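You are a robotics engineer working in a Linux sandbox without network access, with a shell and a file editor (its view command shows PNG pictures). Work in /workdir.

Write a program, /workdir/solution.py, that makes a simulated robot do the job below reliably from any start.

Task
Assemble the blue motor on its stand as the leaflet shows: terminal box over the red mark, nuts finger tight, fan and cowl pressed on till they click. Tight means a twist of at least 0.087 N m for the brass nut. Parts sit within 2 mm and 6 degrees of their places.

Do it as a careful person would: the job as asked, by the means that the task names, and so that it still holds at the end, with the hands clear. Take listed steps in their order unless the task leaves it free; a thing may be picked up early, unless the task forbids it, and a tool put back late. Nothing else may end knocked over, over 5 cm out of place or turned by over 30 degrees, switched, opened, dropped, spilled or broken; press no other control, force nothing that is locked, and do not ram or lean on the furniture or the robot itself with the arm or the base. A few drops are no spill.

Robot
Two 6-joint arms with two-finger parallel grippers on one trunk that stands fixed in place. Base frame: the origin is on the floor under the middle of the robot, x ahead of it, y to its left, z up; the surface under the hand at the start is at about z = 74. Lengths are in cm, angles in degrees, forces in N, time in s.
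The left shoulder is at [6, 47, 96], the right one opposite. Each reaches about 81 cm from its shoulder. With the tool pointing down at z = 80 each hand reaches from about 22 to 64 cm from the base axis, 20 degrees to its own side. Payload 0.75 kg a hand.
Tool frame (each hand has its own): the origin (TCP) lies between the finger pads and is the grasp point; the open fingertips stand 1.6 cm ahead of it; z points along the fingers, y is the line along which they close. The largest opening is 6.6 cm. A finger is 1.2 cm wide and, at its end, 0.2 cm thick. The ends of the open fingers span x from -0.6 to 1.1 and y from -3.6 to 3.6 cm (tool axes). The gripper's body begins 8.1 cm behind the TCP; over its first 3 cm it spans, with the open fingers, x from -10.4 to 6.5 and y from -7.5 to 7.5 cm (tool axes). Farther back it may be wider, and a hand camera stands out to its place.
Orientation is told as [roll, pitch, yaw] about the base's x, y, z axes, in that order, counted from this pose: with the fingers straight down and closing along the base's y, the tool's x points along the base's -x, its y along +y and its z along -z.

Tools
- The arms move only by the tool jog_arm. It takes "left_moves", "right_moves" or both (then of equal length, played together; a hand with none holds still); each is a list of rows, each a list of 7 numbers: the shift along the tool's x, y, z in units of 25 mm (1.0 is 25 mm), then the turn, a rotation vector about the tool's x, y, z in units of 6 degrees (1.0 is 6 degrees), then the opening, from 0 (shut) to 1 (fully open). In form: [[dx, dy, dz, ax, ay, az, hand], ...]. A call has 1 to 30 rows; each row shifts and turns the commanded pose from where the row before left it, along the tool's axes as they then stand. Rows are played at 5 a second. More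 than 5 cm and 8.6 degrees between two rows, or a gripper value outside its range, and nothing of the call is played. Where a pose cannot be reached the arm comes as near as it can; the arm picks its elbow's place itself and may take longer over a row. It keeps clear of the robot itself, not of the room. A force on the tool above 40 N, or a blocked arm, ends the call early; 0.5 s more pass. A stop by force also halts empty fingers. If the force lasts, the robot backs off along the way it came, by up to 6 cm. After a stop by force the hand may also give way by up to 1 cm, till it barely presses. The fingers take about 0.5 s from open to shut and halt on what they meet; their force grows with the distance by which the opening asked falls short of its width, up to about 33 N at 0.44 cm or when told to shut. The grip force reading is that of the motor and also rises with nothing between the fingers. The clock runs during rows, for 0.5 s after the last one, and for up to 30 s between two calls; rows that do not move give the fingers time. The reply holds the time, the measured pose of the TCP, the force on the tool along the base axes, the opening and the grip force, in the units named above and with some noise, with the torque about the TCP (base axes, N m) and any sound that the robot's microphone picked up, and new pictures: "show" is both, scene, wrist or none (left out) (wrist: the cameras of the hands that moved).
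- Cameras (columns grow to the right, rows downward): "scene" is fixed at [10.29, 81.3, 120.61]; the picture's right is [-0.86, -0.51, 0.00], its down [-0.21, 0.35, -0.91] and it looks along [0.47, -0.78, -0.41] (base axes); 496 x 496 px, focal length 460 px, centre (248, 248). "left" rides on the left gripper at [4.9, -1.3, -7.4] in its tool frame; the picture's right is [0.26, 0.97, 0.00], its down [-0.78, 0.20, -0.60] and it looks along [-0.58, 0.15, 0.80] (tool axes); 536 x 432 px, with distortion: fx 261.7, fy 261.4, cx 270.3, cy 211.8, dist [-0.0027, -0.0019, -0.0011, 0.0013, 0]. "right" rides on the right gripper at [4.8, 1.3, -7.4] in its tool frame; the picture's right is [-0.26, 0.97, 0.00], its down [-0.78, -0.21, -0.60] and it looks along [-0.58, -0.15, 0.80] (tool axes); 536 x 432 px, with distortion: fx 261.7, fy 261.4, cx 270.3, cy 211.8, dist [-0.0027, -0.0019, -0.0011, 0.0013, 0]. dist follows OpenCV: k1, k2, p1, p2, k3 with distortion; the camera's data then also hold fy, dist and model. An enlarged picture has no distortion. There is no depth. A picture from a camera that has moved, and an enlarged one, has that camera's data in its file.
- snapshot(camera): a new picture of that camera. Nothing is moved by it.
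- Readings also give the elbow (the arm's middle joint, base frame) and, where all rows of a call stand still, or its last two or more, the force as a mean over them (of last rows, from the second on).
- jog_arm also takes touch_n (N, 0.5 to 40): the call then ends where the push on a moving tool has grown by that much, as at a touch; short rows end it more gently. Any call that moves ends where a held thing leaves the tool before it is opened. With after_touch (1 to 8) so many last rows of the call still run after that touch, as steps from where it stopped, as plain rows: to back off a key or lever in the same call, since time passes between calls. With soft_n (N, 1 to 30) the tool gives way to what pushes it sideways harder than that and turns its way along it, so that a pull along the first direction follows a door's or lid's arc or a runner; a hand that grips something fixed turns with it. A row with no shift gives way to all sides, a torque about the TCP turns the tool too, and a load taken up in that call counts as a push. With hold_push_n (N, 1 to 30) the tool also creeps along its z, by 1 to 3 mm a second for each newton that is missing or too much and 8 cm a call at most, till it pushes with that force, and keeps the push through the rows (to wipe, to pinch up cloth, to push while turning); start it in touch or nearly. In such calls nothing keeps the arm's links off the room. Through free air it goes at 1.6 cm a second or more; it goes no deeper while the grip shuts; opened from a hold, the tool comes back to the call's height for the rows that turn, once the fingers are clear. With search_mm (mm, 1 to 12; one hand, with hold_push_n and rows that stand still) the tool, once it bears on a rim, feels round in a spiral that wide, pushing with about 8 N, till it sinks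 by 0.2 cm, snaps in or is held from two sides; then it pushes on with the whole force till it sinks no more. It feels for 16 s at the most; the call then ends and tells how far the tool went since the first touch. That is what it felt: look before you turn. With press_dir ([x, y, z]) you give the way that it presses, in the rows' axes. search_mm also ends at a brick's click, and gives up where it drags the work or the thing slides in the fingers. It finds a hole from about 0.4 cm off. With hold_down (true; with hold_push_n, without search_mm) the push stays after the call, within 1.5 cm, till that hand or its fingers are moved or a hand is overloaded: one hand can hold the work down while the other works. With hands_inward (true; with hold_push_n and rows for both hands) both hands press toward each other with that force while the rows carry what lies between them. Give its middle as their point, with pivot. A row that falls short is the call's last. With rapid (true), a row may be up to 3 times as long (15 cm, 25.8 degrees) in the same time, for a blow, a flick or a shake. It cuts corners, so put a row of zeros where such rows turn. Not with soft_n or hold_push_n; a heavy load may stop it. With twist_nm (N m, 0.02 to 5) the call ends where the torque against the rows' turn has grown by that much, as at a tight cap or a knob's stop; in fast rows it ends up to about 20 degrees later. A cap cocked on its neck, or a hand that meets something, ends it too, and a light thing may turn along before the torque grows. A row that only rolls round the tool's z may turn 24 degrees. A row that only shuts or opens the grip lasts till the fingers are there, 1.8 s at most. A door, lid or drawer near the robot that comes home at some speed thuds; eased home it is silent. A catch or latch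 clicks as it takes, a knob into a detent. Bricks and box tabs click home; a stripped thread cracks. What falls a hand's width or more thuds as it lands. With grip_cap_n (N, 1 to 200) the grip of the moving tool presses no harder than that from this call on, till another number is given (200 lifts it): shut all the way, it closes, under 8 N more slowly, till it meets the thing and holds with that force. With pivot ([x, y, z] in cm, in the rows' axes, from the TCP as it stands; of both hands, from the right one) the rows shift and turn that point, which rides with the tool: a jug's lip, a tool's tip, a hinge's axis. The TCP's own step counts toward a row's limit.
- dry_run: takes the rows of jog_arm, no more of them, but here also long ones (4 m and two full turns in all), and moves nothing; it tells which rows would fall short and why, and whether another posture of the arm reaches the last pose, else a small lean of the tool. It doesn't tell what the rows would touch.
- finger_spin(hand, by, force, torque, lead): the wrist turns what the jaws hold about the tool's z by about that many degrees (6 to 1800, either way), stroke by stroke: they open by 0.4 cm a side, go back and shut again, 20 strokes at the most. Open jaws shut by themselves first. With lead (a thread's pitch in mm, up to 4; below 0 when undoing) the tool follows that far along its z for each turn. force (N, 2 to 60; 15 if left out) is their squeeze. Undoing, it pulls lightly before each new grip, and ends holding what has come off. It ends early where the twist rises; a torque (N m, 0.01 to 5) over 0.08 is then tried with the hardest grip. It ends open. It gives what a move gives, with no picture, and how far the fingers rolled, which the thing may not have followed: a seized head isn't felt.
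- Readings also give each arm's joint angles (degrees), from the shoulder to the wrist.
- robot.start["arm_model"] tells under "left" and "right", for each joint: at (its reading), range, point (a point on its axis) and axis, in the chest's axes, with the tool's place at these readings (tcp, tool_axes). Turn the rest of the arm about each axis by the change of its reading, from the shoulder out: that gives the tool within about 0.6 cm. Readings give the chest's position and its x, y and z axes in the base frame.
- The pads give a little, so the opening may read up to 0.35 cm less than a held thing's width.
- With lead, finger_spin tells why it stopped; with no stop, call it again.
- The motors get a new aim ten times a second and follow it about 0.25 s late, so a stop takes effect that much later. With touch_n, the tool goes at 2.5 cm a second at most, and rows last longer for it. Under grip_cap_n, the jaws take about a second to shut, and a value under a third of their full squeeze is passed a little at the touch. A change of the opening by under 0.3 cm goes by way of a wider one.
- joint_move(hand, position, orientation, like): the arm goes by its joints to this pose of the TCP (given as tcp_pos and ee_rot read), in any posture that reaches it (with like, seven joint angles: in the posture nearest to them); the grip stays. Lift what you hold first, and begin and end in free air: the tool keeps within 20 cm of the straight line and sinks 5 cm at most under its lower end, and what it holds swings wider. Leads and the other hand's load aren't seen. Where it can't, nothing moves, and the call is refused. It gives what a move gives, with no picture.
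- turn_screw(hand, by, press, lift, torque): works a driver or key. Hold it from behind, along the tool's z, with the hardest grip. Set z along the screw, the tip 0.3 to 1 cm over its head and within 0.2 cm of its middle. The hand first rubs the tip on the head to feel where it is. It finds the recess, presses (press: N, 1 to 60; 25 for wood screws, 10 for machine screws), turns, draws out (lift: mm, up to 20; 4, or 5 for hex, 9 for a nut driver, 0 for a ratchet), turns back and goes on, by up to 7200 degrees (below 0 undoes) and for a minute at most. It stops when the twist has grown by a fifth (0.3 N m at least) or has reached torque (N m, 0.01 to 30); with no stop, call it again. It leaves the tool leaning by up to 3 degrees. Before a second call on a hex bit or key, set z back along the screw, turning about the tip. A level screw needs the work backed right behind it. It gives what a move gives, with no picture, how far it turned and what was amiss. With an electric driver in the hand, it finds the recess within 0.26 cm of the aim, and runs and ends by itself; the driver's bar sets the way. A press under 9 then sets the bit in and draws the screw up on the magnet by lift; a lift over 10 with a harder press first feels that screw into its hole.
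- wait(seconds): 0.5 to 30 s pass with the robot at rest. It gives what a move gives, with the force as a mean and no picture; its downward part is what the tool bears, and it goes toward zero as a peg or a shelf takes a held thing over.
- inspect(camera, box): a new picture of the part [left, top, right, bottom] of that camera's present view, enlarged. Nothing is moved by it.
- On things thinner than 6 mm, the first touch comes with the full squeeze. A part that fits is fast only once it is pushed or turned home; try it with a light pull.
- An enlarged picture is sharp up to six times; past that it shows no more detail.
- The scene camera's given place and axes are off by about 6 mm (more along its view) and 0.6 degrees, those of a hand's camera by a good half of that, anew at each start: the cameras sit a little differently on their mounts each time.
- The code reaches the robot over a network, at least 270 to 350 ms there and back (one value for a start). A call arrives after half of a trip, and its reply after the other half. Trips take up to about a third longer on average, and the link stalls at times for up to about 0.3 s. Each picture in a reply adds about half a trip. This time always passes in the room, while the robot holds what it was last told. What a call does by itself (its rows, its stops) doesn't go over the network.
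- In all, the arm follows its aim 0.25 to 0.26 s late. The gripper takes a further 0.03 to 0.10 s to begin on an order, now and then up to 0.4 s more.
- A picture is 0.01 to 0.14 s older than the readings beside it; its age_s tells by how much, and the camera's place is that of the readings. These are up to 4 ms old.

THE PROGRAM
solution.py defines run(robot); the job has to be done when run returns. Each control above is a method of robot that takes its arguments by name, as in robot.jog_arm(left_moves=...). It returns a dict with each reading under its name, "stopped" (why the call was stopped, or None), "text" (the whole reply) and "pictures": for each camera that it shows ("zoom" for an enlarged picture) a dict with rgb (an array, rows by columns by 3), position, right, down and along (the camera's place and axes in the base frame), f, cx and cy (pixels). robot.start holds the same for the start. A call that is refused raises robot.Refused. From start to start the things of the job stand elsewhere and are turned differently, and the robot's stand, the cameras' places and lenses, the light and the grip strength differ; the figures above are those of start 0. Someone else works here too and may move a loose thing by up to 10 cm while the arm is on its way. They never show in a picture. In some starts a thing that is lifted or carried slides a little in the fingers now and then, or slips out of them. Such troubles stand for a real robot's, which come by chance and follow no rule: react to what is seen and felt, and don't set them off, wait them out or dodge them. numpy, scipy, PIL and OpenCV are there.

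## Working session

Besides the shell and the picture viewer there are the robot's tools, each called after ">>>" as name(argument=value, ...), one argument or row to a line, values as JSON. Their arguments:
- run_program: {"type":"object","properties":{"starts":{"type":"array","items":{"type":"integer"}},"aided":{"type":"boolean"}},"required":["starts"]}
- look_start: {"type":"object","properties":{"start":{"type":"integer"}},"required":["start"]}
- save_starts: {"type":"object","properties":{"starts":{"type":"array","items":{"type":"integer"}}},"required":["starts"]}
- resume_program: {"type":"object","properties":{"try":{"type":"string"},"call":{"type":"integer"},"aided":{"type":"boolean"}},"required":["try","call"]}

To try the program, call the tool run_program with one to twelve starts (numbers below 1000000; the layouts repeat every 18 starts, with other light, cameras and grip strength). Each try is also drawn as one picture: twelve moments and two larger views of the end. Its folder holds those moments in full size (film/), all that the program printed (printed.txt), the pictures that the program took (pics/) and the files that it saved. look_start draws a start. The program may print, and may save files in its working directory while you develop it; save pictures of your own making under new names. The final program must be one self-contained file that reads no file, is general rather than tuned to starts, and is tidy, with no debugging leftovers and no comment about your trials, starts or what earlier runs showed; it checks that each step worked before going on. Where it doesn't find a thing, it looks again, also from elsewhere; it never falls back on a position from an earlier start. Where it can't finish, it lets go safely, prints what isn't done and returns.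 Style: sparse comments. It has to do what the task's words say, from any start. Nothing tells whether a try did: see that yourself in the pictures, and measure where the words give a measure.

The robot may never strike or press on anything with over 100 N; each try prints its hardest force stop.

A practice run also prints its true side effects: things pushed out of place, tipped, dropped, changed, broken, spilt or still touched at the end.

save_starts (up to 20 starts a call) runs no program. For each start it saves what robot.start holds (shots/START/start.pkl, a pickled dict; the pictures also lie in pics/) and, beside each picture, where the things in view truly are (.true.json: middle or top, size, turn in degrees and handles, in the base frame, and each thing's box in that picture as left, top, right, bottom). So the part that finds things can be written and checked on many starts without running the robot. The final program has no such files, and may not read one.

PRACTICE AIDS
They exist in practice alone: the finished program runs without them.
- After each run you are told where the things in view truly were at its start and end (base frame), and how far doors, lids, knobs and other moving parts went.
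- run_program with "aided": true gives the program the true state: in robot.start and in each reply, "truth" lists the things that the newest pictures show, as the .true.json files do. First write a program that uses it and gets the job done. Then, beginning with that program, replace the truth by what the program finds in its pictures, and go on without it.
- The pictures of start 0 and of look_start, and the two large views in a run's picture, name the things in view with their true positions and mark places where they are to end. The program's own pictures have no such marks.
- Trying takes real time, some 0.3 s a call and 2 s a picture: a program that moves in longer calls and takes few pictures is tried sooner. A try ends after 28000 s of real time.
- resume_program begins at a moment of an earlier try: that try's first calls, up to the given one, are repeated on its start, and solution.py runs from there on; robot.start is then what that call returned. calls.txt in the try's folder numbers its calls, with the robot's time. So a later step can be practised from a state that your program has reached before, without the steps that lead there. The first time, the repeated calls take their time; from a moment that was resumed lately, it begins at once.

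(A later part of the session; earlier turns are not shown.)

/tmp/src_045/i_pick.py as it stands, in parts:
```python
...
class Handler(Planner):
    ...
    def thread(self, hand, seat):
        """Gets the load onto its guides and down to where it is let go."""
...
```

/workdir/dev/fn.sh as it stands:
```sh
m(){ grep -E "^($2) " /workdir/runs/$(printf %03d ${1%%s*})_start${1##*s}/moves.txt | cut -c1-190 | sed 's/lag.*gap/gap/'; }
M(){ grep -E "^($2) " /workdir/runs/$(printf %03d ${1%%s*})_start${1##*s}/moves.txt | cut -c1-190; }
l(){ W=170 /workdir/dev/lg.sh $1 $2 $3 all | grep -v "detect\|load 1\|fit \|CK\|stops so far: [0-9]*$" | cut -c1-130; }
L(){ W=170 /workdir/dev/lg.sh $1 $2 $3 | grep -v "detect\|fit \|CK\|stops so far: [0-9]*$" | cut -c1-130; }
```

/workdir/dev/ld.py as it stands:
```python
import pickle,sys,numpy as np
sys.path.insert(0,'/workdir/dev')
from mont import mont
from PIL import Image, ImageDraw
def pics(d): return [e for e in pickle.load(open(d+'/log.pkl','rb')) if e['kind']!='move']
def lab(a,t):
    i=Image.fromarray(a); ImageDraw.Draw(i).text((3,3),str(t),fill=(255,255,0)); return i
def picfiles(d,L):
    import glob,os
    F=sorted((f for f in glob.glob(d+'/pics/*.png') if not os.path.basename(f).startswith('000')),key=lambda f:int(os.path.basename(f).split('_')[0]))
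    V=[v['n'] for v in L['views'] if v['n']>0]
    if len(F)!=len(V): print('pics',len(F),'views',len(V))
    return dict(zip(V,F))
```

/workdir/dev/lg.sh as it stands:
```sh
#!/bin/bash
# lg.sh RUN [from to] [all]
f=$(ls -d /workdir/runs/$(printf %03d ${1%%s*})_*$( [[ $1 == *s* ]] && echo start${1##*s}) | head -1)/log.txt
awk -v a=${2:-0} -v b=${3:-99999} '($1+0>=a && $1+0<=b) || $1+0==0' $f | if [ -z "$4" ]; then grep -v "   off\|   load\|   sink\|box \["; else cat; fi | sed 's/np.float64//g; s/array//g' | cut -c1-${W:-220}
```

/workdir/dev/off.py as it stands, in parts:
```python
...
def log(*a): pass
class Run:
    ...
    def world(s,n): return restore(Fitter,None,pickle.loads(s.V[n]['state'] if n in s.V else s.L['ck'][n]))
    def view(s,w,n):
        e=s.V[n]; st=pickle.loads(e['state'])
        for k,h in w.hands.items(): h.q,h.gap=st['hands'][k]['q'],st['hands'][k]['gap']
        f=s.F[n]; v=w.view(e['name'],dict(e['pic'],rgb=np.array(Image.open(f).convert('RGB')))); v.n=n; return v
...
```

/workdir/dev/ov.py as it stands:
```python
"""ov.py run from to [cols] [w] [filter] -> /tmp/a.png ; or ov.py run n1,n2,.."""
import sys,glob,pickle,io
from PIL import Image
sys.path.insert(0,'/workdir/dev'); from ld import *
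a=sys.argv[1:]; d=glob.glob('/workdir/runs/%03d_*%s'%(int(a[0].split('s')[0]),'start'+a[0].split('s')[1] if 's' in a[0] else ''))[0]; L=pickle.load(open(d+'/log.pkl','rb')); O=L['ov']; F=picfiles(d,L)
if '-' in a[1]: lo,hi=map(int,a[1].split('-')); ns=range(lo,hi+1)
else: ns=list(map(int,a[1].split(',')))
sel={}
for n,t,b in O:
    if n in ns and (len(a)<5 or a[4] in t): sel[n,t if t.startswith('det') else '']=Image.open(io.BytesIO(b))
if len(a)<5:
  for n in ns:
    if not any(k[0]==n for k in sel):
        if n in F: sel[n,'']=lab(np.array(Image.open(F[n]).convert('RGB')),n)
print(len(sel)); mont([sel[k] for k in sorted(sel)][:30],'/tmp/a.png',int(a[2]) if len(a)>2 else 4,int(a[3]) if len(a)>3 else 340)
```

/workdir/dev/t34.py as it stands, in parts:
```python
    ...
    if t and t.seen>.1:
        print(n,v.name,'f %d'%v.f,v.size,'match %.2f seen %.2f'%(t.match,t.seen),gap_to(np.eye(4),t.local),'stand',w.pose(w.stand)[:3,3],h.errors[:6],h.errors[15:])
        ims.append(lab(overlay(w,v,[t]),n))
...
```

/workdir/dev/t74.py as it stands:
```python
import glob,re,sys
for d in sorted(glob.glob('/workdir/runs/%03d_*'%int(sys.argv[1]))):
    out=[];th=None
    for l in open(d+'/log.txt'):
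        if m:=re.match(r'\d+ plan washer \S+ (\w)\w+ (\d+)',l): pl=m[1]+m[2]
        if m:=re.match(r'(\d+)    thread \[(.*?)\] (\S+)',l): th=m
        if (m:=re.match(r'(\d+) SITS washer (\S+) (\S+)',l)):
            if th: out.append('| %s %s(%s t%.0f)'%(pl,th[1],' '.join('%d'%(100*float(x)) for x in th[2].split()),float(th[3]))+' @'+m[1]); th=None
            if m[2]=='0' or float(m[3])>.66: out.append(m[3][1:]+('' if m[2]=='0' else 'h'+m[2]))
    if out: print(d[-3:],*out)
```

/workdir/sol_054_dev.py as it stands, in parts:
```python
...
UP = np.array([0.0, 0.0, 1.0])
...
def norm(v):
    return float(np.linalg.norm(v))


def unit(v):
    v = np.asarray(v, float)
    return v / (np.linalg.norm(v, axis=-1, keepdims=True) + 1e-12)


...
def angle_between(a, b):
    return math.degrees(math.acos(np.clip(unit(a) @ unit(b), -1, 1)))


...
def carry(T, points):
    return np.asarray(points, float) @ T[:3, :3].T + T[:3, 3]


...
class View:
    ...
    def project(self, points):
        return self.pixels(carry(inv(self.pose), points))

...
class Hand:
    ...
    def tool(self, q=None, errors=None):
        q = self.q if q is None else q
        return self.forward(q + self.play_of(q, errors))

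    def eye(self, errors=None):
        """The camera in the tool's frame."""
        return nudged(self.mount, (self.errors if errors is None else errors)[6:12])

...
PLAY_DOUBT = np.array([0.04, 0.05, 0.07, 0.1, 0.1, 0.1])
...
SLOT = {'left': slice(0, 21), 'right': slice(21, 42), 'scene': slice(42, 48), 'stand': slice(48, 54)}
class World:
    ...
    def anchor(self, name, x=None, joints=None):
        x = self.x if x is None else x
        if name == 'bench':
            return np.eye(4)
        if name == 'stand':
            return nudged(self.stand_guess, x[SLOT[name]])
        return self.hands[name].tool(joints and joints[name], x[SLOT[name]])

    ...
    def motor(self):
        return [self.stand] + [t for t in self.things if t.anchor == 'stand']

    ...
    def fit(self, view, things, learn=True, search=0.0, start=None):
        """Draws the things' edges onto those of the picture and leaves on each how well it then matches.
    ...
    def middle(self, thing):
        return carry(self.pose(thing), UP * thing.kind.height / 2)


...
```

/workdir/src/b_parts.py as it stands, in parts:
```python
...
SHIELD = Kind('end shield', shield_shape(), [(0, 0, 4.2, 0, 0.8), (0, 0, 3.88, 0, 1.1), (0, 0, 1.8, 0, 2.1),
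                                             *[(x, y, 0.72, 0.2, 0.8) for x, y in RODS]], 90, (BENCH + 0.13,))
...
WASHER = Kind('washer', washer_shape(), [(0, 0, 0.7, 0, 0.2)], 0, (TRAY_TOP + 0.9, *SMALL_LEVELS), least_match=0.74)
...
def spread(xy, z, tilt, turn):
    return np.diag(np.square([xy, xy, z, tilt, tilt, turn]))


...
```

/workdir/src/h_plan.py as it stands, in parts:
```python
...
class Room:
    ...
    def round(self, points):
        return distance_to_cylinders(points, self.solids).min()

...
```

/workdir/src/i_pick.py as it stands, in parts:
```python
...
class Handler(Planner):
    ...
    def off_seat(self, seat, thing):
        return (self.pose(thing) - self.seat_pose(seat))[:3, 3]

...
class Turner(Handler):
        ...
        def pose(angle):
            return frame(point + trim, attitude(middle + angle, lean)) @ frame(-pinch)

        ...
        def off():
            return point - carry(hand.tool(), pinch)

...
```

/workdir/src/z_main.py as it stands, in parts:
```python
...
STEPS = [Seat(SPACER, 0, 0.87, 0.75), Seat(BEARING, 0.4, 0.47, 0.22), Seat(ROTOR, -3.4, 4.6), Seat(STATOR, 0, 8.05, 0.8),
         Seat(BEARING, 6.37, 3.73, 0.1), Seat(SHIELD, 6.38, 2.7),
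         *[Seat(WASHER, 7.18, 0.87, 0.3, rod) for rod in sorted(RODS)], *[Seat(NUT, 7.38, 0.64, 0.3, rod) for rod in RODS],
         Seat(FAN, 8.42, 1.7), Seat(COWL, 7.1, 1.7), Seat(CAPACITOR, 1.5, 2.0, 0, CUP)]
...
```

```bash
cd /workdir; python dev/t74.py 55; python dev/t74.py 54; cat src/c_vision.py | sed -n 1,110p
```

```text
145 | l4 342(-1 5 76 t2) @345 .75 | l20 381(2 2 53 t1) @384 .82 | l0 427(2 -1 72 t1) @430 .83 | l8 522(6 -1 60 t1) @525 .72
146 | l0 354(-3 3 64 t1) @357 .89 | l12 387(1 1 63 t3) @390 .89 | l0 417(4 2 75 t1) @420 .79 | l0 462(5 -3 65 t0) @465 .87
148 | l0 435(6 -4 64 t1) @438 .80 | l0 469(0 -7 75 t0) @472 .79 | l0 504(-5 5 65 t0) @507 .80 | l0 540(-2 11 53 t1) @543 .77
149 | l8 354(4 2 62 t0) @357 .82 | l20 387(8 1 63 t0) @390 .73 | l0 442(1 3 76 t0) @445 .75 | l4 487(-1 -3 47 t1) @490 .83
150 | l0 365(-1 1 55 t2) @368 .92 | l12 395(2 3 63 t0) @398 .90 | l0 426(0 1 75 t1) @429 .84 | l0 457(-4 7 56 t1) @460 .83
151 | l4 395(-2 3 59 t1) @398 .88 | l16 427(-4 5 61 t1) @430 .68 | l0 456(-2 -1 70 t0) @459 .83 | l4 494(1 5 67 t2) @497 .81
157 | l8 365(-1 6 65 t1) @368 .57 .70h0.35 | l20 395(-2 6 69 t1) @398 .56 .53 .47 .49 .50 .54 | l0 486(-5 1 67 t0) @489 .83 | l4 528(-3 2 70 t2) @531 .93
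158 | r30 323(11 0 64 t1) @326 .50 .38 .74h0.20 | r0 432(1 -5 66 t2) @435 .82 | l12 494(-1 -3 59 t3) @497 .55 .71 | r0 535(2 2 72 t1) @538 .84
160 | l8 367(4 1 66 t0) @370 .82 | l20 396(-3 6 68 t2) @399 .50 .54 .48 .62 .51 .54 .72h0.20 | l0 469(4 -5 65 t1) @472 .85 | l4 505(-3 7 56 t14) @508 .90
198 | l30 430(-1 1 57 t2) @433 .85 | l40 459(2 -1 56 t1) @462 .82 | l12 496(1 -1 65 t1) @499 .77 | l25 535(-1 -1 64 t3) @538 .85
109 | l8 342(-4 2 37 t3) @345 .78 | l4 450(-8 -6 47 t2) @453 .86 | l0 485(3 -2 46 t1) @488 .65 | l20 520(-7 -4 28 t0) @523 .78
111 | l20 384(2 -1 48 t1) @387 .87 | l16 423(-2 -5 47 t5) @426 .86 | l0 457(0 3 27 t1) @460 .89 | l30 497(7 -12 41 t1) @500 .83
116 | l0 326(-3 2 45 t2) @329 .77 | l0 366(-3 -4 41 t0) @369 .80 | l0 399(1 -3 46 t1) @402 .80 | l8 444(3 -4 25 t20) @447 .85
117 | l8 316(-1 3 34 t1) @319 .77 | l4 362(1 -4 52 t3) @365 .82 | l0 424(6 -2 45 t1) @427 .72 | l20 515(-1 -4 47 t1) @518 .80
118 | r0 336(6 2 44 t2) @339 .87 | r25 388(12 11 52 t1) @391 .80 | l12 428(1 2 51 t11) @431 .81 | l45 484(-3 -4 51 t1) @487 .84
123 | l4 399(2 1 50 t3) @402 .91 | l4 431(-8 6 41 t1) @434 .83 | l0 481(-4 -1 50 t0) @484 .78 | l20 527(-5 5 48 t2) @530 .77
124 | l4 389(3 1 36 t2) @392 .83 | l8 435(6 -6 45 t2) @438 .84 | l0 471(8 -7 50 t3) @474 .72 | l20 503(1 -9 41 t2) @506 .77
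125 | l0 377(6 -2 51 t4) @380 .89 | l0 411(1 1 44 t1) @414 .81 | l0 445(0 1 42 t2) @448 .78 | l12 488(3 -1 43 t0) @491 .90
126 | l25 408(5 1 50 t10) @411 .88 | l30 446(6 -3 51 t1) @449 .83 | l12 490(3 -2 47 t2) @493 .86
127 | l8 344(-2 -2 47 t3) @347 .88 | l4 377(1 -5 44 t5) @380 .76 | l0 421(2 0 49 t6) @424 .78 | l20 456(5 -9 44 t1) @459 .82
142 | l4 458(-2 -8 39 t2) @461 .66 | l8 502(5 -3 45 t1) @505 .67 | l0 538(7 3 37 t1) @541 .67 | l20 580(0 -3 51 t1) @583 .75
144 | l25 457(5 6 48 t1) @460 .75 | l30 489(5 3 44 t0) @492 .84 | l12 549(-4 2 51 t2) @552 .96


# ---------------------------------------------------------------- pictures

class View:
    """One picture, with the best known pose of its camera."""

    def __init__(self, picture):
        self.f, self.centre = picture['f'], np.array([picture['cx'], picture['cy']])
        self.rgb = np.ascontiguousarray(picture['rgb'])
        if 'dist' in picture:
            ideal = np.array([[self.f, 0, self.centre[0]], [0, self.f, self.centre[1]], [0, 0, 1]])
            lens = ideal.copy()
            lens[1, 1] = picture['fy']
            maps = cv2.initUndistortRectifyMap(lens, np.array(picture['dist'], float), None, ideal,
                                               self.rgb.shape[1::-1], cv2.CV_32FC1)
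            self.rgb = cv2.remap(self.rgb, *maps, cv2.INTER_CUBIC, borderMode=cv2.BORDER_REPLICATE)
        u, _, vt = np.linalg.svd(np.array([picture['right'], picture['down'], picture['along']], float).T)
        self.read = frame(picture['position'], u @ vt)
        self.pose = self.read
        self.size = np.array(self.rgb.shape[1::-1])
        self.free = np.ones(self.rgb.shape[:2], np.uint8)
        self.cache = {}
        tone = cv2.GaussianBlur(np.log(self.rgb.astype(np.float32) + 30), (0, 0), 0.9)
        self.gx = cv2.Sobel(tone, cv2.CV_32F, 1, 0, scale=0.125)
        self.gy = cv2.Sobel(tone, cv2.CV_32F, 0, 1, scale=0.125)
        self.grain = max(0.005, float(np.median(np.sqrt((self.gx[::3, ::3] ** 2 + self.gy[::3, ::3] ** 2).sum(2)))))

    def lens(self):
        return self.f, self.centre, self.size, self.read

    def pixels(self, local):
        return self.centre + self.f * local[..., :2] / np.maximum(local[..., 2:], 0.3)

    def project(self, points):
        return self.pixels(carry(inv(self.pose), points))

    def shows(self, uv, margin=3):
        inside = ((uv > margin) & (uv < self.size - 1 - margin)).all(-1)
        at = np.clip(np.rint(uv).astype(int), 0, self.size - 1)
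        return inside & (self.free[at[..., 1], at[..., 0]] > 0)

    def normals(self, local, tangents):
        t = tangents[:, :2] - local[:, :2] / local[:, 2:] * tangents[:, 2:]
        return unit(np.c_[-t[:, 1], t[:, 0]])

    def edges_across(self, uv, normals, reach):
        """Places and strengths of the edges met along each normal."""
        steps = np.arange(-reach - 1, reach + 2)
        at = (uv[:, None] + normals[:, None] * steps[:, None]).astype(np.float32)
        gx, gy = (cv2.remap(g, at, None, cv2.INTER_LINEAR) for g in (self.gx, self.gy))
        nx, ny = normals[:, 0, None, None], normals[:, 1, None, None]
        across = np.sqrt(((gx * nx + gy * ny) ** 2).sum(2))
        along = np.sqrt(((gy * nx - gx * ny) ** 2).sum(2))[:, 1:-1]
        before, here, after = across[:, :-2], across[:, 1:-1], across[:, 2:]
        peak = (here >= before) & (here > after) & (here > 2 * along) & (here > 1.8 * self.grain)
        peak &= cv2.remap(self.free, at, None, cv2.INTER_NEAREST)[:, 1:-1] > 0
        offset = steps[1:-1] + peak * 0.5 * (before - after) / (before - 2 * here + after - 1e-9)
        return offset, peak * here ** 2 / (here ** 2 + (5 * self.grain) ** 2)

    def field(self, blur):
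        """Edge directions as doubled angles, so that they can be blurred and summed."""
        blur = round(1.4 ** round(math.log(max(blur, 0.7), 1.4)), 1)
        if blur not in self.cache:
            xx, yy, xy = (self.gx ** 2).sum(2), (self.gy ** 2).sum(2), (self.gx * self.gy).sum(2)
            scale = self.free / (xx + yy + (4 * self.grain) ** 2)
            self.cache[blur] = cv2.GaussianBlur(np.dstack([(xx - yy) * scale, 2 * xy * scale]), (0, 0), blur)
        return self.cache[blur]

    def colour(self, name):
        if name not in self.cache:
            r, g, b = cv2.split(np.log(cv2.GaussianBlur(self.rgb, (0, 0), 0.7).astype(np.float32) + 6))
            light, glare = g - np.median(g[self.free > 0]), g - max(5.3, g.max() - 0.1)
            tests = {'grey': lambda: np.minimum(np.minimum(0.4 - r + b, 0.25 + r - b), light + 0.9),
                     'pale': lambda: np.minimum(np.minimum(0.52 - r + b, 0.25 + r - b), light + 0.7),
                     'blue': lambda: b - r - 0.25,
                     'red': lambda: np.minimum(r - g - 0.35, r - 2 * g + b - 0.15),
                     'brass': lambda: np.maximum(glare, np.minimum(g - b - 0.55 + 2.5 * np.clip(g - 5.3, 0, 0.16),
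                                                                   3 * g - 2 * r - b - 0.1)),
                     'brown': lambda: r - b - 0.3,
                     'dim': lambda: -0.1 - light,
                     'dark': lambda: -0.3 - light}
            self.cache[name] = np.clip(0.5 + tests[name]() / 0.16, 0, 1).astype(np.float32)
        return self.cache[name]

    def edges_of(self, shape, M, blockers=()):
        """The outline that the picture should show of a shape at M in the camera's frame."""
        rows = shape.outline(inv(M)[:3, 3])
        local = carry(M, rows[:, :3])
        keep = self.shows(self.pixels(local))
        lifted = carry(M, rows[:, :3] + 0.03 * rows[:, 6:9] + 0.03 * UP)
        for other, N in blockers:
            keep[keep] = ~other.hides(carry(inv(N), lifted[keep]), inv(N)[:3, 3])
        return rows[keep], rows[keep, 9].sum() / (rows[:, 9].sum() + 1e-9)

    def tint(self, shape, M, shifts=np.zeros((1, 3)), unseen=0.6):
        """How well the colours agree, for each shift of the shape."""
        worst, counted = np.ones(len(shifts)), np.zeros(len(shifts))
        eye = inv(M)[:3, 3]
        for name, spots in shape.spots.items():
            spots = spots[~(shape.hides(spots, eye) | shape.hides(spots, eye - 0.45 * norm(eye) * UP))]
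            if len(spots):
                uv = self.pixels(carry(M, spots) + shifts[:, None]).astype(np.float32)
                shown = self.shows(uv)
                hits = cv2.remap(self.colour(name), uv, None, cv2.INTER_LINEAR) * shown
                worst = np.minimum(worst, (hits.sum(1) + 0.3) / (shown.sum(1) + 0.5))
                counted += shown.sum(1)
        return np.where(counted >= 4, worst, unseen)

    def likeness(self, rows, M, shifts, blur):
```

```bash
cd /workdir; cat > dev/t75.py <<'E'
import os,re; os.environ['OMP_NUM_THREADS']=os.environ['OPENBLAS_NUM_THREADS']='1'
exec(open('/workdir/dev/off.py').read())
R=Run('045_start4')
for n,e in list(R.V.items())[5:7]:
    print(n,e['truth'])
E
python dev/t75.py | cut -c1-2500
```

```text
641 [{'name': 'rotor', 'centre': [44.5, 12.9, 81.5], 'size': [4.0, 4.0, 13.5], 'yaw': -152.0, 'tilt': 0, 'foot_top_z': [74.7, 88.2]}, {'name': 'stator', 'centre': [43.7, 11.5, 81.4], 'size': [11.8, 10.6, 6.6], 'yaw': -91.0, 'tilt': 0, 'foot_top_z': [78.1, 84.7]}, {'name': 'end shield', 'centre': [44.5, 12.9, 85.4], 'size': [8.9, 8.9, 2.1], 'yaw': 0.0, 'tilt': 0, 'foot_top_z': [84.3, 86.5]}, {'name': 'run capacitor', 'centre': [28.4, -4.9, 76.6], 'size': [2.5, 2.5, 5.2], 'yaw': 180.0, 'tilt': 0, 'foot_top_z': [74.0, 79.2]}, {'name': 'tie rod washer', 'centre': [48.2, 16.7, 85.4], 'size': [1.4, 1.4, 0.2], 'yaw': -108.0, 'tilt': 0, 'foot_top_z': [85.3, 85.5]}, {'name': 'tie rod washer', 'centre': [40.8, 16.7, 85.4], 'size': [1.4, 1.4, 0.2], 'yaw': -110.0, 'tilt': 0, 'foot_top_z': [85.3, 85.5]}, {'name': 'tie rod washer', 'centre': [40.8, 9.3, 85.4], 'size': [1.4, 1.4, 0.2], 'yaw': -113.0, 'tilt': 0, 'foot_top_z': [85.3, 85.5]}, {'name': 'cooling fan', 'centre': [44.5, 12.9, 87.6], 'size': [6.8, 6.8, 2.1], 'yaw': -150.0,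 'tilt': 0, 'foot_top_z': [86.6, 88.7]}, {'name': 'fan cowl', 'centre': [26.7, 5.7, 77.4], 'size': [8.4, 8.4, 4.1], 'yaw': -19.0, 'tilt': 1, 'foot_top_z': [75.2, 79.5]}, {'name': 'brass nut', 'centre': [27.9, 44.0, 75.5], 'size': [1.2, 1.4, 1.1], 'yaw': -78.0, 'tilt': 0, 'foot_top_z': [75.0, 76.1]}, {'name': 'brass nut', 'centre': [28.9, 39.3, 75.5], 'size': [1.2, 1.4, 1.1], 'yaw': -61.0, 'tilt': 0, 'foot_top_z': [75.0, 76.1]}, {'name': 'brass nut', 'centre': [29.9, 34.6, 75.5], 'size': [1.2, 1.4, 1.1], 'yaw': -44.0, 'tilt': 0, 'foot_top_z': [75.0, 76.1]}, {'name': 'brass nut', 'centre': [40.9, 9.3, 86.0], 'size': [1.2, 1.4, 1.1], 'yaw': -43.0, 'tilt': 0, 'foot_top_z': [85.5, 86.6]}, {'name': 'motor flange', 'centre': [44.6, 13.0, 81.8], 'size': [9.4, 9.4, 8.8], 'yaw': -90.0, 'tilt': 0, 'foot_top_z': [77.4, 86.1]}, {'name': 'peg board', 'centre': [33.3, 37.7, 75.2], 'size': [20.0, 11.6, 2.5], 'yaw': -78.0, 'tilt': 0, 'foot_top_z': [74.0, 76.5]}, {'name': 'rotor block', 'centre': [53.6, 28.0, 76.6], 'size': [9.0, 9.0, 5.2], 'yaw': -90.0, 'tilt': 0, 'foot_top_z': [74.0, 79.2]}]
651 [{'name': 'rotor', 'centre': [44.5, 12.9, 81.5], 'size': [4.0, 4.0, 13.5], 'yaw': -152.0, 'tilt': 0, 'foot_top_z': [74.7, 88.2]}, {'name': 'stator', 'centre': [43.7, 11.5, 81.4], 'size': [11.8, 10.6, 6.6], 'yaw': -91.0, 'tilt': 0, 'foot_top_z': [78.1, 84.7]}, {'name': 'end shield', 'centre': [44.5, 12.9, 85.4], 'size': [8.9, 8.9, 2.1], 'yaw': 0.0, 'tilt': 0, 'foot_top_z': [84.3, 86.5]}, {'name': 'run capacitor', 'centre': [28.4, -4.9, 76.6], 'size': [2.5, 2.5, 5.2], 'yaw': 180.0, 'tilt': 0, 'foot_top_z': [74.0, 79.2]}, {'name': 'tie rod washer', 'centre': [48.2, 16.7, 85.4], 'size': [1.4, 1.4, 0.2], 'yaw': -108.0, 'tilt': 0, 'foot_top_z': [85.3, 85.5]}, {'name': 'tie rod washer', 'centre': [40.8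, 16.7, 85.4], 'size': [1.4, 1.4, 0.2], 'yaw': -110.0, 'tilt': 0, 'foot_top_z': [85.3, 85.5]}, {'name': 'tie rod washer', 'centre': [40.8, 9.3, 85.4], 'size': [1.4, 1.4, 0.2], 'yaw': -113.0, 'tilt': 0, 'foot_top_z': [85.3, 85.5]}, {'name': 'cooling fan', 'centre': [44.5, 12.9, 87.6], 'size': [6.8, 6.8, 2.1], 'yaw': -150.0, 'tilt': 0, 'foot_top_z': [86.6, 88.7]}, {'name': 'fan cowl', 'centre': [27.0, 6.4, 76.1], 'size': [8.4, 8.4, 4.1], 'yaw': -19.0, 'tilt': 0, 'foot_top_z': [74.0, 78.1]}, {'name': 'brass nut', 'centre': [27.9, 44.0, 75.5], 'size': [1.2, 1.4, 1.1], 'yaw': -78.0, 'tilt': 0, 'foot_top_z': [75.0, 76.1]}, {'name': 'brass nut', 'centre': [28.9, 39.3, 75.5], 'size': [1.2, 1.4, 1.1], 'yaw': -61.0, 'tilt': 0, 'foot_top_z': [75.0, 76.1]}, {'name': 'brass nut', 'centre': [29.9, 34.6, 75.5], 'size': [1.2, 1.4, 1.1], 'yaw': -44.0, 'tilt': 0, 'foot_top_z': [75.0, 76.1]}, {'name': 'brass nut', 'centre': [40.9, 9.3, 86.0], 'size': [1.2, 1.4, 1.1], 'yaw': -43.0, 'tilt': 0, 'foot_top_z': [85.5, 86.6]}, {'name': 'motor flange', 'centre': [44.6, 13.0, 81.8], 'size': [9.4, 9.4, 8.8], 'yaw': -90.0, 'tilt': 0, 'foot_top_z': [77.4, 86.1]}, {'name': 'peg board', 'centre': [33.3, 37.7, 75.2], 'size': [20.0, 11.6, 2.5], 'yaw': -78.0, 'tilt': 0, 'foot_top_z': [74.0, 76.5]}, {'name': 'rotor block', 'centre': [53.6, 28.0, 76.6], 'size': [9.0, 9.0, 5.2], 'yaw': -90.0, 'tilt': 0, 'foot_top_z': [74.0, 79.2]}]
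```

```bash
cd /workdir; cat > dev/t75.py <<'E'
import os,re; os.environ['OMP_NUM_THREADS']=os.environ['OPENBLAS_NUM_THREADS']='1'
exec(open('/workdir/dev/off.py').read())
for r in ('037','038','039','040','041','042','043','044','045'):
    try: R=Run(r+'_start4')
    except Exception as e: print(r,e); continue
    ns=list(R.V)
    for i,(n,e) in enumerate(R.V.items()):
        if not e.get('truth'): continue
        ws=[t for t in e['truth'] if 'washer' in t['name'] and t['centre'][2]>85.55]
        if not ws: continue
        try:
            w=R.world(n); v=R.view(w,n); h=w.hands[e['name']]; t=h.load
            if t is None: continue
            t.doubt=spread(.15,.15,3,3)
            w.fit(v,[t]+w.motor(),search=.3)()
            est=w.middle(t); tr=np.array(ws[0]['centre']); s=unit(v.pose[:3,3]-est)
            print(r,n,tr,ws[0]['tilt'],'est-true',est-tr,'toward cam %.2f'%((est-tr)@s),'match %.2f'%t.match, 'stand',w.anchor('stand')[:3,3])
        except Exception as ex: print(r,n,repr(ex))
E
python dev/t75.py | cut -c1-220 | head -50
```

```text
040 349 [40.6  9.3 88.7] 2 est-true [-0.26  0.16 -0.33] toward cam -0.12 match 0.92 stand [44.16 13.12 78.03]
040 352 [40.8  9.4 87.8] 1 est-true [-0.29  0.1  -0.31] toward cam -0.10 match 0.95 stand [44.16 13.12 78.03]
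040 360 [40.7  9.4 86.2] 7 est-true [-0.27  0.1  -0.27] toward cam -0.08 match 0.83 stand [44.16 13.12 78.03]
041 348 [40.7  9.3 88.3] 2 est-true [-0.35  0.16 -0.11] toward cam 0.11 match 0.91 stand [44.16 13.12 78.03]
041 352 [40.9  9.3 87.3] 2 est-true [-0.44  0.19 -0.06] toward cam 0.19 match 0.96 stand [44.16 13.12 78.03]
041 360 [40.8  9.3 85.8] 2 est-true [-0.37  0.17 -0.13] toward cam 0.10 match 0.95 stand [44.16 13.12 78.03]
041 379 [48.1 16.7 88.4] 4 est-true [-0.46  0.08 -0.23] toward cam 0.03 match 0.92 stand [44.16 13.12 78.03]
041 382 [48.2 16.7 87.4] 3 est-true [-0.4   0.09 -0.2 ] toward cam 0.03 match 0.92 stand [44.16 13.12 78.03]
041 396 [48.2 16.7 85.8] 3 est-true [-0.41  0.11 -0.11] toward cam 0.12 match 0.94 stand [44.16 13.12 78.03]
041 417 [40.7 16.6 88.4] 2 est-true [-0.33  0.18 -0.12] toward cam 0.08 match 0.93 stand [44.17 13.11 78.03]
041 421 [40.8 16.7 87.5] 2 est-true [-0.32  0.17 -0.19] toward cam 0.01 match 0.94 stand [44.17 13.11 78.03]
041 429 [40.9 16.7 85.8] 2 est-true [-0.35  0.12 -0.19] toward cam 0.02 match 0.91 stand [44.17 13.11 78.03]
041 448 [48.2  9.1 88.1] 2 est-true [-0.41  0.24 -0.08] toward cam 0.17 match 0.95 stand [44.19 13.1  78.03]
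041 450 [48.1  9.3 87.1] 2 est-true [-0.39  0.15 -0.1 ] toward cam 0.12 match 0.93 stand [44.19 13.1  78.03]
041 460 [48.3  9.2 85.7] 2 est-true [-0.38  0.22 -0.1 ] toward cam 0.14 match 0.84 stand [44.2  13.1  78.03]
pics 18 views 17
```

```bash
cd /workdir; cat > dev/t76.py <<'E'
"""drift of the load's estimate along the sight line, from grab to hover"""
import os,re; os.environ['OMP_NUM_THREADS']=os.environ['OPENBLAS_NUM_THREADS']='1'
exec(open('/workdir/dev/off.py').read())
from collections import defaultdict
S=defaultdict(list)
for d in sorted(glob.glob('/workdir/runs/05[45]*')):
    R=Run(os.path.basename(d)); row=[]
    for l in open(d+'/log.txt'):
        if m:=re.match(r'(\d+) === CK hover',l):
            w=R.world(int(m[1]))
            for h in w.hands.values():
                if h.load and h.load.kind.span<2:
                    t=h.load; c=UP*t.kind.height/2; s=unit(carry(t.local,c)-h.eye()[:3,3]); dd=carry(t.local,c)-carry(h.taken,c)
                    S[t.kind.name].append(np.r_[dd@s,dd]); 
                    if t.kind is WASHER: row.append(dd@s)
    print(d[-3:],np.array(row))
for k,a in S.items(): print(k,len(a),np.median(a,0),np.percentile(np.array(a)[:,0],[10,25,75,90]))
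E
python dev/t76.py
```

```text
109 [0.01 0.03 0.07 0.05 0.04]
111 [ 0.03  0.05  0.   -0.02  0.01]
116 [0.04 0.08 0.08 0.06]
117 [0.   0.03 0.03 0.02 0.12]
118 [0.19 0.06 0.02 0.16]
123 [0.06 0.03 0.03 0.11]
124 [-0.02  0.02 -0.02  0.02]
125 [-0.01  0.02  0.01  0.03]
126 [0.02 0.01 0.01 0.01]
127 [-0.01  0.03 -0.01  0.03]
142 [-0.01  0.31  0.03 -0.03  0.02]
144 [-0.12  0.02 -0.02 -0.16  0.05]
145 [ 0.03 -0.05 -0.02  0.17 -0.03 -0.03]
146 [ 0.04  0.04  0.   -0.  ]
148 [0.05 0.06 0.07 0.04]
149 [ 0.03  0.02 -0.   -0.01]
150 [0.04 0.08 0.04 0.04]
151 [-0.04 -0.02 -0.04 -0.04]
157 [ 0.06  0.22  0.02 -0.  ]
158 [-0.02  0.05  0.05  0.17  0.01]
160 [ 0.01 -0.02  0.01 -0.06]
162 []
180 []
198 [ 0.01  0.01 -0.01 -0.01]
spacer ring 24 [ 0.02 -0.05  0.02  0.  ] [-0.05 -0.03  0.08  0.1 ]
bearing 46 [ 0.03 -0.06  0.01  0.01] [-0.04  0.    0.06  0.1 ]
washer 96 [ 0.02 -0.02  0.01  0.01] [-0.02 -0.01  0.04  0.08]
nut 90 [-0.09  0.04 -0.   -0.09] [-0.19 -0.13 -0.03  0.01]
```

```bash
cd /workdir; cat > dev/t77.py <<'E'
"""washer threading: offset toward camera (u), sideways (v), z, signed tilt (near side down +)"""
import os,re; os.environ['OMP_NUM_THREADS']=os.environ['OPENBLAS_NUM_THREADS']='1'
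exec(open('/workdir/dev/off.py').read())
A=[]
for d in sorted(glob.glob('/workdir/runs/05[2345]*')):
    try: R=Run(os.path.basename(d))
    except Exception as e: continue
    ns=sorted(R.V); seq=[]
    for l in open(d+'/log.txt'):
        if m:=re.match(r'(\d+)    thread \[(.*?)\] (\S+)',l):
            n=int(m[1]); off=np.array(m[2].split(),float)
            nxt=[k for k in ns if k>n]
            w=R.world(n); h=[h for h in w.hands.values() if h.load][0]
            T=h.tool(); y=unit(T[:3,1]*[1,1,0]); u=np.cross(y,UP); u*=np.sign(u@((T@h.eye())[:3,3]-T[:3,3]))
            st=float(m[3]); sg=0
            w2=R.world(nxt[0]) if nxt else None
            if w2 and w2.hands[h.name].load: sg=np.degrees((T@w2.hands[h.name].load.local)[:3,2]@u)
            else: sg=np.nan
            seq.append((n,off@u,off@y,off[2],st,sg,angle_between(T[:3,2],-UP)))
        elif seq and ('CK' in l or 'bring' in l or 'TROUBLE' in l): A.append((d[-12:],np.array(seq))); seq=[]
pickle.dump(A,open('/tmp/thread.pkl','wb'))
print(len(A))
for name,s in A:
    if s[:,4].max()>5: print(name,int(s[0,0]),'L%d'%s[0,6],' '.join('(%d,%d,%d t%d%s)'%(100*r[1],100*r[2],100*r[3],r[4],'' if r[4]<5 else '?' if np.isnan(r[5]) else '+' if r[5]>0 else '-') for r in s if r[3]<.95))
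E
python dev/t77.py | cut -c1-230
```

```text
167
/052_start76 435 L0 (4,12,74 t1) (5,12,73 t1) (5,9,75 t1) (3,5,77 t1) (1,-2,80 t1) (-11,-16,66 t1) (-5,2,30 t6?)
/052_start77 501 L19 (-2,-2,88 t10+) (3,7,56 t12+) (2,7,57 t13+) (0,7,62 t13+) (-4,7,69 t14+) (-6,5,72 t14+) (-1,0,62 t14+) (-2,0,64 t14+) (-2,4,36 t14?)
/052_start81 357 L5 (-1,-7,94 t1) (0,-6,94 t1) (4,5,92 t1) (4,0,68 t4) (4,-2,59 t5+) (0,-5,56 t6+) (-2,-6,48 t6?)
/052_start81 545 L20 (7,0,78 t0) (0,-14,79 t0) (1,-14,80 t0) (2,-13,84 t0) (2,2,84 t0) (-7,1,88 t0) (1,4,75 t0) (0,3,79 t0) (-2,3,57 t1) (-1,1,59 t1) (-7,0,59 t1) (-2,-1,46 t21?)
053_start103 361 L3 (-2,4,90 t1) (0,2,89 t1) (1,-5,56 t4) (0,-5,49 t6?)
053_start103 397 L5 (0,0,94 t0) (-1,-2,83 t22+)
053_start103 780 L18 (5,0,83 t0) (3,-1,79 t0) (-5,-2,81 t1) (-4,-3,80 t0) (7,0,57 t1) (3,-1,59 t1) (-9,-3,56 t2) (1,6,51 t17?)
/053_start92 427 L0 (5,0,82 t1) (1,0,82 t1) (-5,0,71 t1) (-15,3,39 t5?)
/053_start96 451 L20 (0,-1,94 t1) (1,0,82 t1) (5,2,70 t1) (-3,1,72 t1) (-4,2,50 t5?)
/053_start96 492 L4 (-2,-2,92 t0) (-26,-1,72 t0) (-16,3,33 t7?)
/053_start98 432 L2 (14,0,89 t2) (14,0,89 t5+) (5,0,89 t6+) (-2,-2,70 t7+) (-5,-1,56 t8+) (-1,0,42 t9?)
/053_start98 480 L10 (4,2,80 t1) (-4,0,83 t1) (0,0,70 t4) (-1,0,71 t5+) (-7,-2,51 t14?)
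054_start109 370 L3 (3,-10,82 t0) (31,-2,84 t3)
054_start111 411 L14 (6,2,92 t0) (8,-1,76 t1) (6,-2,77 t2) (-1,1,72 t4) (-2,2,70 t5+) (-2,-4,47 t5?)
054_start116 432 L10 (-1,2,89 t2) (7,0,61 t19+) (5,-1,63 t19+) (2,0,64 t20+) (-4,0,25 t20?)
054_start118 420 L10 (0,1,88 t0) (2,-2,56 t10+) (0,-1,57 t10+) (1,1,51 t10?)
054_start126 400 L23 (-5,-5,92 t1) (-4,-4,87 t1) (-5,-2,83 t1) (-3,3,50 t9?)
054_start126 515 L38 (-1,4,78 t1) (0,4,72 t0) (42,3,-38 t26?)
054_start127 409 L2 (-3,-3,89 t6+) (2,-1,67 t6+) (3,-2,55 t6+) (-1,1,49 t6?)
054_start142 405 L1 (-7,-3,89 t29+)
054_start144 522 L10 (9,-1,92 t20+) (7,0,93 t21+)
054_start144 577 L39 (-8,-2,93 t0) (-6,-1,89 t0) (4,-1,66 t0) (2,-2,65 t0) (-2,-2,60 t4) (-1,-1,61 t5+) (-3,0,61 t6+) (-7,0,60 t6+) (-9,0,60 t6+) (23,0,-24 t6-)
055_start145 406 L3 (0,2,88 t0) (-5,2,83 t0) (-23,8,7 t21+)
055_start158 459 L10 (2,-3,77 t1) (0,3,77 t1)
055_start160 497 L0 (6,3,56 t14?)
```

```bash
cd /workdir; cat > dev/t78.py <<'E'
"""seated washers fitted with free depth"""
import os,re; os.environ['OMP_NUM_THREADS']=os.environ['OPENBLAS_NUM_THREADS']='1'
exec(open('/workdir/dev/off.py').read())
from collections import defaultdict
Z=[];E=defaultdict(list)
for d in sorted(glob.glob('/workdir/runs/05[45]*')):
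    R=Run(os.path.basename(d)); row=[]
    for l in open(d+'/log.txt'):
        if (m:=re.match(r'(\d+) SITS washer 0 (\S+)',l)) and float(m[2])>.78:
            n=int(m[1]); w=R.world(n); v=R.view(w,n)
            t=min([t for t in w.motor() if t.kind is WASHER],key=lambda t:norm(v.project(w.middle(t))-v.size/2))
            z0=t.local.copy()
            for _ in range(2):
                t.doubt=spread(.2,.25,.1,1); w.fit(v,[t]+[o for o in w.motor() if o is not t])()
            s=unit(v.pose[:3,3]-w.middle(t)); dd=w.anchor('stand')[:3,:3]@(t.local-z0)[:3,3]
            Z.append((dd[2],dd[:2]@unit(s[:2]),norm(v.pose[:3,3]-w.middle(t)),t.match)); row.append(dd[2])
    print(d[-3:],np.array(row))
print(np.median(Z,0),np.std(Z,0))
E
python dev/t78.py; . dev/fn.sh; M 54s126 "51[3-9]"; M 55s145 "40[4-9]|410"; M 54s144 "58[4-9]|59[0-5]"
```

```text
109 [-0.11]
111 [0.06 0.09 0.03 0.02]
116 [ 0.13  0.21 -0.02]
117 [ 0.08 -0.07]
118 [ 0.28 -0.08  0.07 -0.03]
123 [0.15 0.01]
124 [0.33 0.03]
125 [ 0.16  0.1  -0.  ]
126 [ 0.11 -0.01  0.01]
127 [0.13 0.02]
142 []
144 [ 0.   -0.05]
145 [-0.01  0.11]
146 [ 0.12 -0.04  0.1   0.17]
148 [ 0.   -0.07  0.1 ]
149 [0.08 0.15]
150 [ 0.13 -0.1   0.19  0.34]
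151 [0.04 0.17 0.43]
157 [0.06 0.04]
158 [0.07 0.26]
160 [0.1  0.13 0.09]
162 []
180 []
198 [ 0.04 -0.04  0.12]
[ 0.08  0.05 12.43  0.85] [0.11 0.06 0.55 0.04]
513 l rows 3 tcp [63.21  4.67 88.01] lag [-0.09 -0.37 -1.32  0.13  0.45 -0.14] q [ 35.  59.  36.   9.  46. -15.] gap 1.33 F [-14.   9.  -0.] M [-0.05 -0.15  0.02] 
515 l rows 3 tcp [63.14  4.74 87.44] lag [-0.09 -1.08 -0.71  0.17  0.29 -0.22] q [ 35.  59.  37.   9.  46. -15.] gap 1.33 F [ 4. -2.  1.] M [0.06 0.04 0.02] 
516 l rows 3 tcp [63.14  4.77 87.34] lag [ 0.01 -1.11 -0.51  0.13  0.08 -0.15] q [ 35.  59.  37.   9.  46. -15.] gap 1.33 F [ 8. -4.  1.] M [0.17 0.07 0.01] 
518 l rows 3 tcp [63.13  4.77 87.14] lag [ 0.08 -1.06 -0.64  0.1   0.29 -0.14] q [ 35.  59.  38.   9.  45. -15.] gap 1.29 F [10. -7.  3.] M [ 0.11  0.1  -0.04] 
404 l rows 3 tcp [41.22  6.08 87.87] lag [-0.16 -0.17 -1.14  0.14  0.53 -0.14] q [49. 46. 53.  1. 86.  4.] gap 1.22 F [-8.  8. -0.] M [-0.14 -0.15  0.  ] 
406 l rows 3 tcp [41.23  6.08 87.85] lag [-0.1  -0.35 -0.6   0.14  0.15 -0.09] q [48. 46. 53.  1. 86.  4.] gap 1.22 F [ 2. -2.  2.] M [0.12 0.09 0.  ] 
407 l rows 3 tcp [41.21  6.12 87.58] lag [-0.1  -0.4  -0.65  0.14  0.2  -0.09] q [48. 46. 54.  1. 85.  4.] gap 1.22 F [ 2. -3.  3.] M [ 0.19  0.11 -0.02] 
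409 l rows 3 tcp [41.22  6.1  87.53] lag [-0.08 -0.33 -0.44  0.15  0.   -0.07] q [48. 46. 54.  1. 85.  4.] gap 1.22 F [1. 0. 2.] M [ 0.17  0.13 -0.01] 
584 l rows 3 tcp [63.01  4.62 87.61] lag [-0.01 -1.73  0.22  0.32 -0.03 -0.28] q [38. 58. 40. -9. 43. 11.] gap 1.24 F [ 6. -4. -0.] M [-0.06 -0.07 -0.04] 
586 l rows 3 tcp [62.92  4.71 87.39] lag [-0.04 -1.87 -0.1   0.44  0.08 -0.42] q [38. 58. 40. -9. 43. 11.] gap 1.24 F [ 7. -5. -1.] M [-0.13 -0.14 -0.01] 
588 l rows 3 tcp [62.92  4.7  87.38] lag [-0.09 -1.65  0.05  0.38 -0.26 -0.3 ] q [38. 58. 40. -9. 43. 11.] gap 1.24 F [ 9. -8.  0.] M [0.12 0.11 0.02] 
590 l rows 3 tcp [62.91  4.66 87.26] lag [-0.13 -1.28 -0.57  0.34  0.38 -0.27] q [38. 57. 41. -9. 42. 11.] gap 1.24 F [ 12. -10.   2.] M [0.15 0.05 0.04] 
592 l rows 3 tcp [62.9   4.68 87.27] lag [-0.14 -1.11 -0.49  0.22  0.12 -0.23] q [38. 57. 41. -9. 42. 11.] gap 1.24 F [-2.  1.  1.] M [-0.02 -0.16 -0.03] 
594 l rows 3 tcp [62.9   4.68 87.27] lag [-0.15 -1.06 -0.18  0.16 -0.29 -0.16] q [38. 57. 41. -9. 42. 11.] gap 1.24 F [ 2. -2.  2.] M [0.11 0.07 0.04] 
```

```bash
cd /workdir; cat > dev/t79.py <<'E'
import pickle,numpy as np
np.set_printoptions(precision=3,suppress=True)
A=pickle.load(open('/tmp/thread.pkl','rb'))
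D=[];C=[]
for name,s in A:
    if '052' in name: continue
    for a,b in zip(s,s[1:]):
        if np.hypot(a[1],a[2])<.07 and b[3]>.15: D.append((b[1]-a[1]+.7*a[1],b[2]-.3*a[2],b[3]-a[3],a[6]))
        if b[3]<.7 and b[3]<s[:list(s[:,0]).index(b[0]),3].min()-.05 and b[3]>.15 and a[3]>.52 and a[4]<4: C.append(((a[1]+b[1])/2,b[1],b[3],b[4]-a[4],a[6]))
D=np.array(D);C=np.array(C)
for lo,hi in((0,6),(6,17),(17,50)):
    k=(D[:,3]>=lo)&(D[:,3]<hi); print(lo,k.sum(),D[k,:3].mean(0),D[k,:3].std(0),'corr',np.corrcoef(D[k,0],D[k,2])[0,1].round(2))
for lo,hi in((-1,-.06),(-.06,-.03),(-.03,0),(0,.03),(.03,.06),(.06,1)):
    k=(C[:,0]>=lo)&(C[:,0]<hi); print(lo,hi,k.sum(),np.sort(C[k,3]).round(0)[::-1][:12])
E
python dev/t79.py; python dev/ov.py 54s126 517,519 2 500; cp /tmp/a.png /tmp/b.png;  python dev/ov.py 54s144 585,593,595 3 400
```

```text
0 214 [-0.016  0.001 -0.119] [0.059 0.038 0.115] corr -0.4
6 119 [-0.013  0.    -0.108] [0.057 0.032 0.12 ] corr -0.42
17 135 [-0.019 -0.013 -0.084] [0.058 0.048 0.112] corr -0.39
-1 -0.06 17 [7. 4. 1. 1. 1. 0. 0. 0. 0. 0. 0. 0.]
-0.06 -0.03 37 [8. 4. 2. 1. 1. 1. 0. 0. 0. 0. 0. 0.]
-0.03 0 54 [3. 2. 2. 1. 1. 1. 1. 1. 1. 1. 1. 1.]
0 0.03 36 [14. 10.  2.  1.  1.  1.  1.  0.  0.  0.  0.  0.]
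0.03 0.06 8 [17.  0.  0.  0. -0. -0. -0. -0.]
0.06 1 1 [-0.]
2
3
```

View /tmp/b.png

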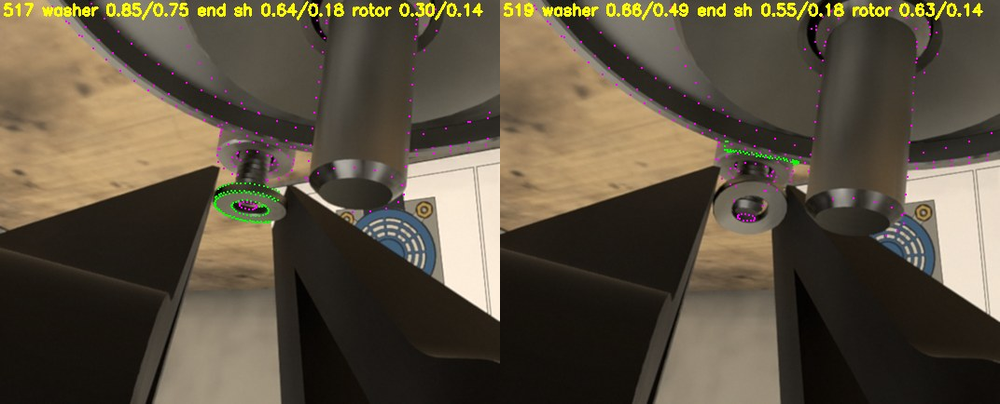

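View /tmp/a.png

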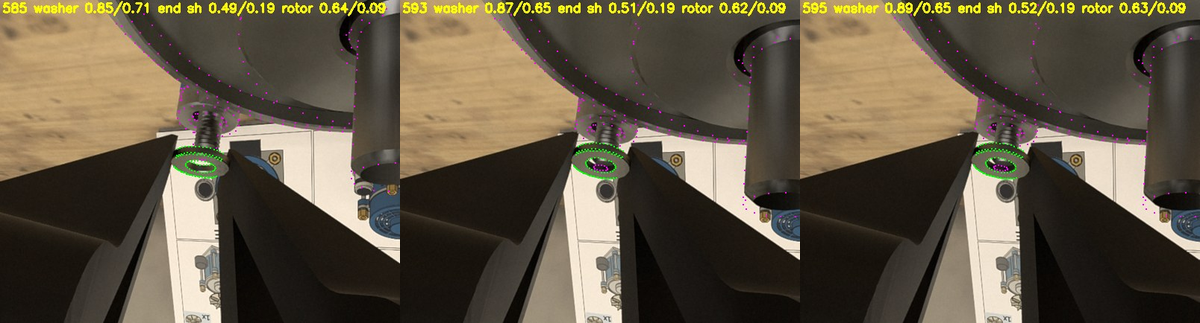

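```bash
cd /workdir; cat > dev/t80.py <<'E'
"""refit threading views with loose arm play"""
import os,re; os.environ['OMP_NUM_THREADS']=os.environ['OPENBLAS_NUM_THREADS']='1'
exec(open('/workdir/dev/off.py').read())
A=pickle.load(open('/tmp/thread.pkl','rb')); out=[]
for name,s in A:
    if name[:3] not in('054','055') or s[0,6]<9: continue
    R=Run(name); k=[i for i in range(len(s)) if s[i,4]<5 and s[i,3]>.4]
    if not k: continue
    n=int(s[k[-1],0]); res=[]
    for scale in (0,8):
        w=R.world(n); v=R.view(w,n); h=w.hands[v.name]; t=h.load
        seat=min([q for q in STEPS if q.kind is WASHER],key=lambda q:norm(w.off_seat(q,t)))
        for _ in range(3 if scale else 1):
            if scale:
                at=np.arange(54)[SLOT[h.name]][15:]; w.cov[at,at]+=(PLAY_DOUBT*scale)**2
            t.doubt=spread(.05,.05,2,2); w.fit(v,[t]+w.motor())()
        T=h.tool(); y=unit(T[:3,1]*[1,1,0]); u=np.cross(y,UP); u*=np.sign(u@((T@h.eye())[:3,3]-T[:3,3])); off=w.off_seat(seat,t)
        res.append(np.array([off@u,off@y,off[2],[o.match for o in w.motor() if o.kind is SHIELD][0]]))
    print(name,n,'L%d'%s[0,6],np.sign(seat.point[:2]),res[0],res[1]-res[0],'tilt %d'%s[:,4].max())
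E
python dev/t80.py
```

```text
054_start109 518 L19 [-1.  1.] [0.01 0.01 0.63 0.59] [-0.05 -0.   -0.07  0.05] tilt 1
054_start111 363 L19 [1. 1.] [0.02 0.01 0.88 0.71] [-0.04  0.02 -0.02 -0.01] tilt 0
054_start111 384 L19 [1. 1.] [-0.03  0.01  0.48  0.72] [-0.05  0.02 -0.02 -0.02] tilt 0
054_start111 419 L14 [-1. -1.] [-0.01  0.02  0.72  0.63] [ 0.06 -0.03  0.06  0.04] tilt 5
054_start111 497 L27 [-1.  1.] [-0.13 -0.04  0.41  0.69] [ 0.02 -0.    0.03 -0.07] tilt 1
054_start116 436 L10 [-1.  1.] [-0.01  0.03  0.89  0.59] [-0.18  0.05 -0.29  0.17] tilt 20
054_start117 488 L20 [-1.  1.] [-0.02 -0.    0.81  0.64] [-0.09  0.01 -0.08  0.05] tilt 1
054_start117 515 L19 [-1.  1.] [-0.02 -0.04  0.47  0.57] [-0.14  0.02 -0.15  0.04] tilt 1
054_start118 388 L27 [-1. -1.] [-0.16 -0.01  0.52  0.55] [ 0.08  0.02  0.02 -0.06] tilt 2
054_start118 422 L10 [ 1. -1.] [-0.01  0.02  0.88  0.57] [-0.03 -0.03  0.02  0.14] tilt 10
054_start118 484 L44 [-1.  1.] [-0.01 -0.05  0.51  0.54] [-0.05 -0.   -0.01  0.01] tilt 0
054_start123 527 L21 [-1.  1.] [ 0.07 -0.    0.49  0.69] [-0.22  0.04 -0.23  0.03] tilt 2
054_start124 503 L18 [-1.  1.] [-0.07 -0.06  0.4   0.59] [-0.17  0.03 -0.17  0.09] tilt 1
054_start125 488 L10 [-1.  1.] [-0.03  0.01  0.43  0.63] [-0.08  0.02 -0.11  0.11] tilt 0
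054_start126 406 L23 [1. 1.] [-0.05 -0.02  0.84  0.6 ] [0.06 0.05 0.02 0.14] tilt 9
054_start126 446 L28 [-1. -1.] [-0.07  0.    0.51  0.69] [ 0.02 -0.01  0.02 -0.02] tilt 0
054_start126 490 L11 [ 1. -1.] [-0.03 -0.    0.47  0.73] [ 0.07  0.01  0.09 -0.  ] tilt 2
054_start126 517 L38 [-1.  1.] [0.02 0.05 0.72 0.63] [ 0.1  -0.01  0.08  0.01] tilt 26
054_start127 456 L18 [-1.  1.] [-0.1  -0.03  0.44  0.63] [-0.04 -0.01 -0.04  0.02] tilt 0
054_start142 456 L16 [1. 1.] [-0.05  0.04  0.58  0.72] [-0.01 -0.01 -0.03  0.01] tilt 2
054_start142 580 L17 [-1.  1.] [-0.02 -0.02  0.51  0.43] [-0.12  0.08 -0.17  0.07] tilt 1
054_start144 457 L24 [1. 1.] [0.02 0.08 0.48 0.58] [ 0.03 -0.03  0.06  0.02] tilt 1
054_start144 489 L29 [-1. -1.] [-0.02  0.05  0.44  0.53] [-0.03 -0.    0.02  0.02] tilt 0Traceback (most recent call last):
  File "/workdir/dev/t80.py", line 11, in <module>
    w=R.world(n); v=R.view(w,n); h=w.hands[v.name]; t=h.load
                    ~~~~~~^^^^^
  File "<string>", line 12, in view
KeyError: 522
```

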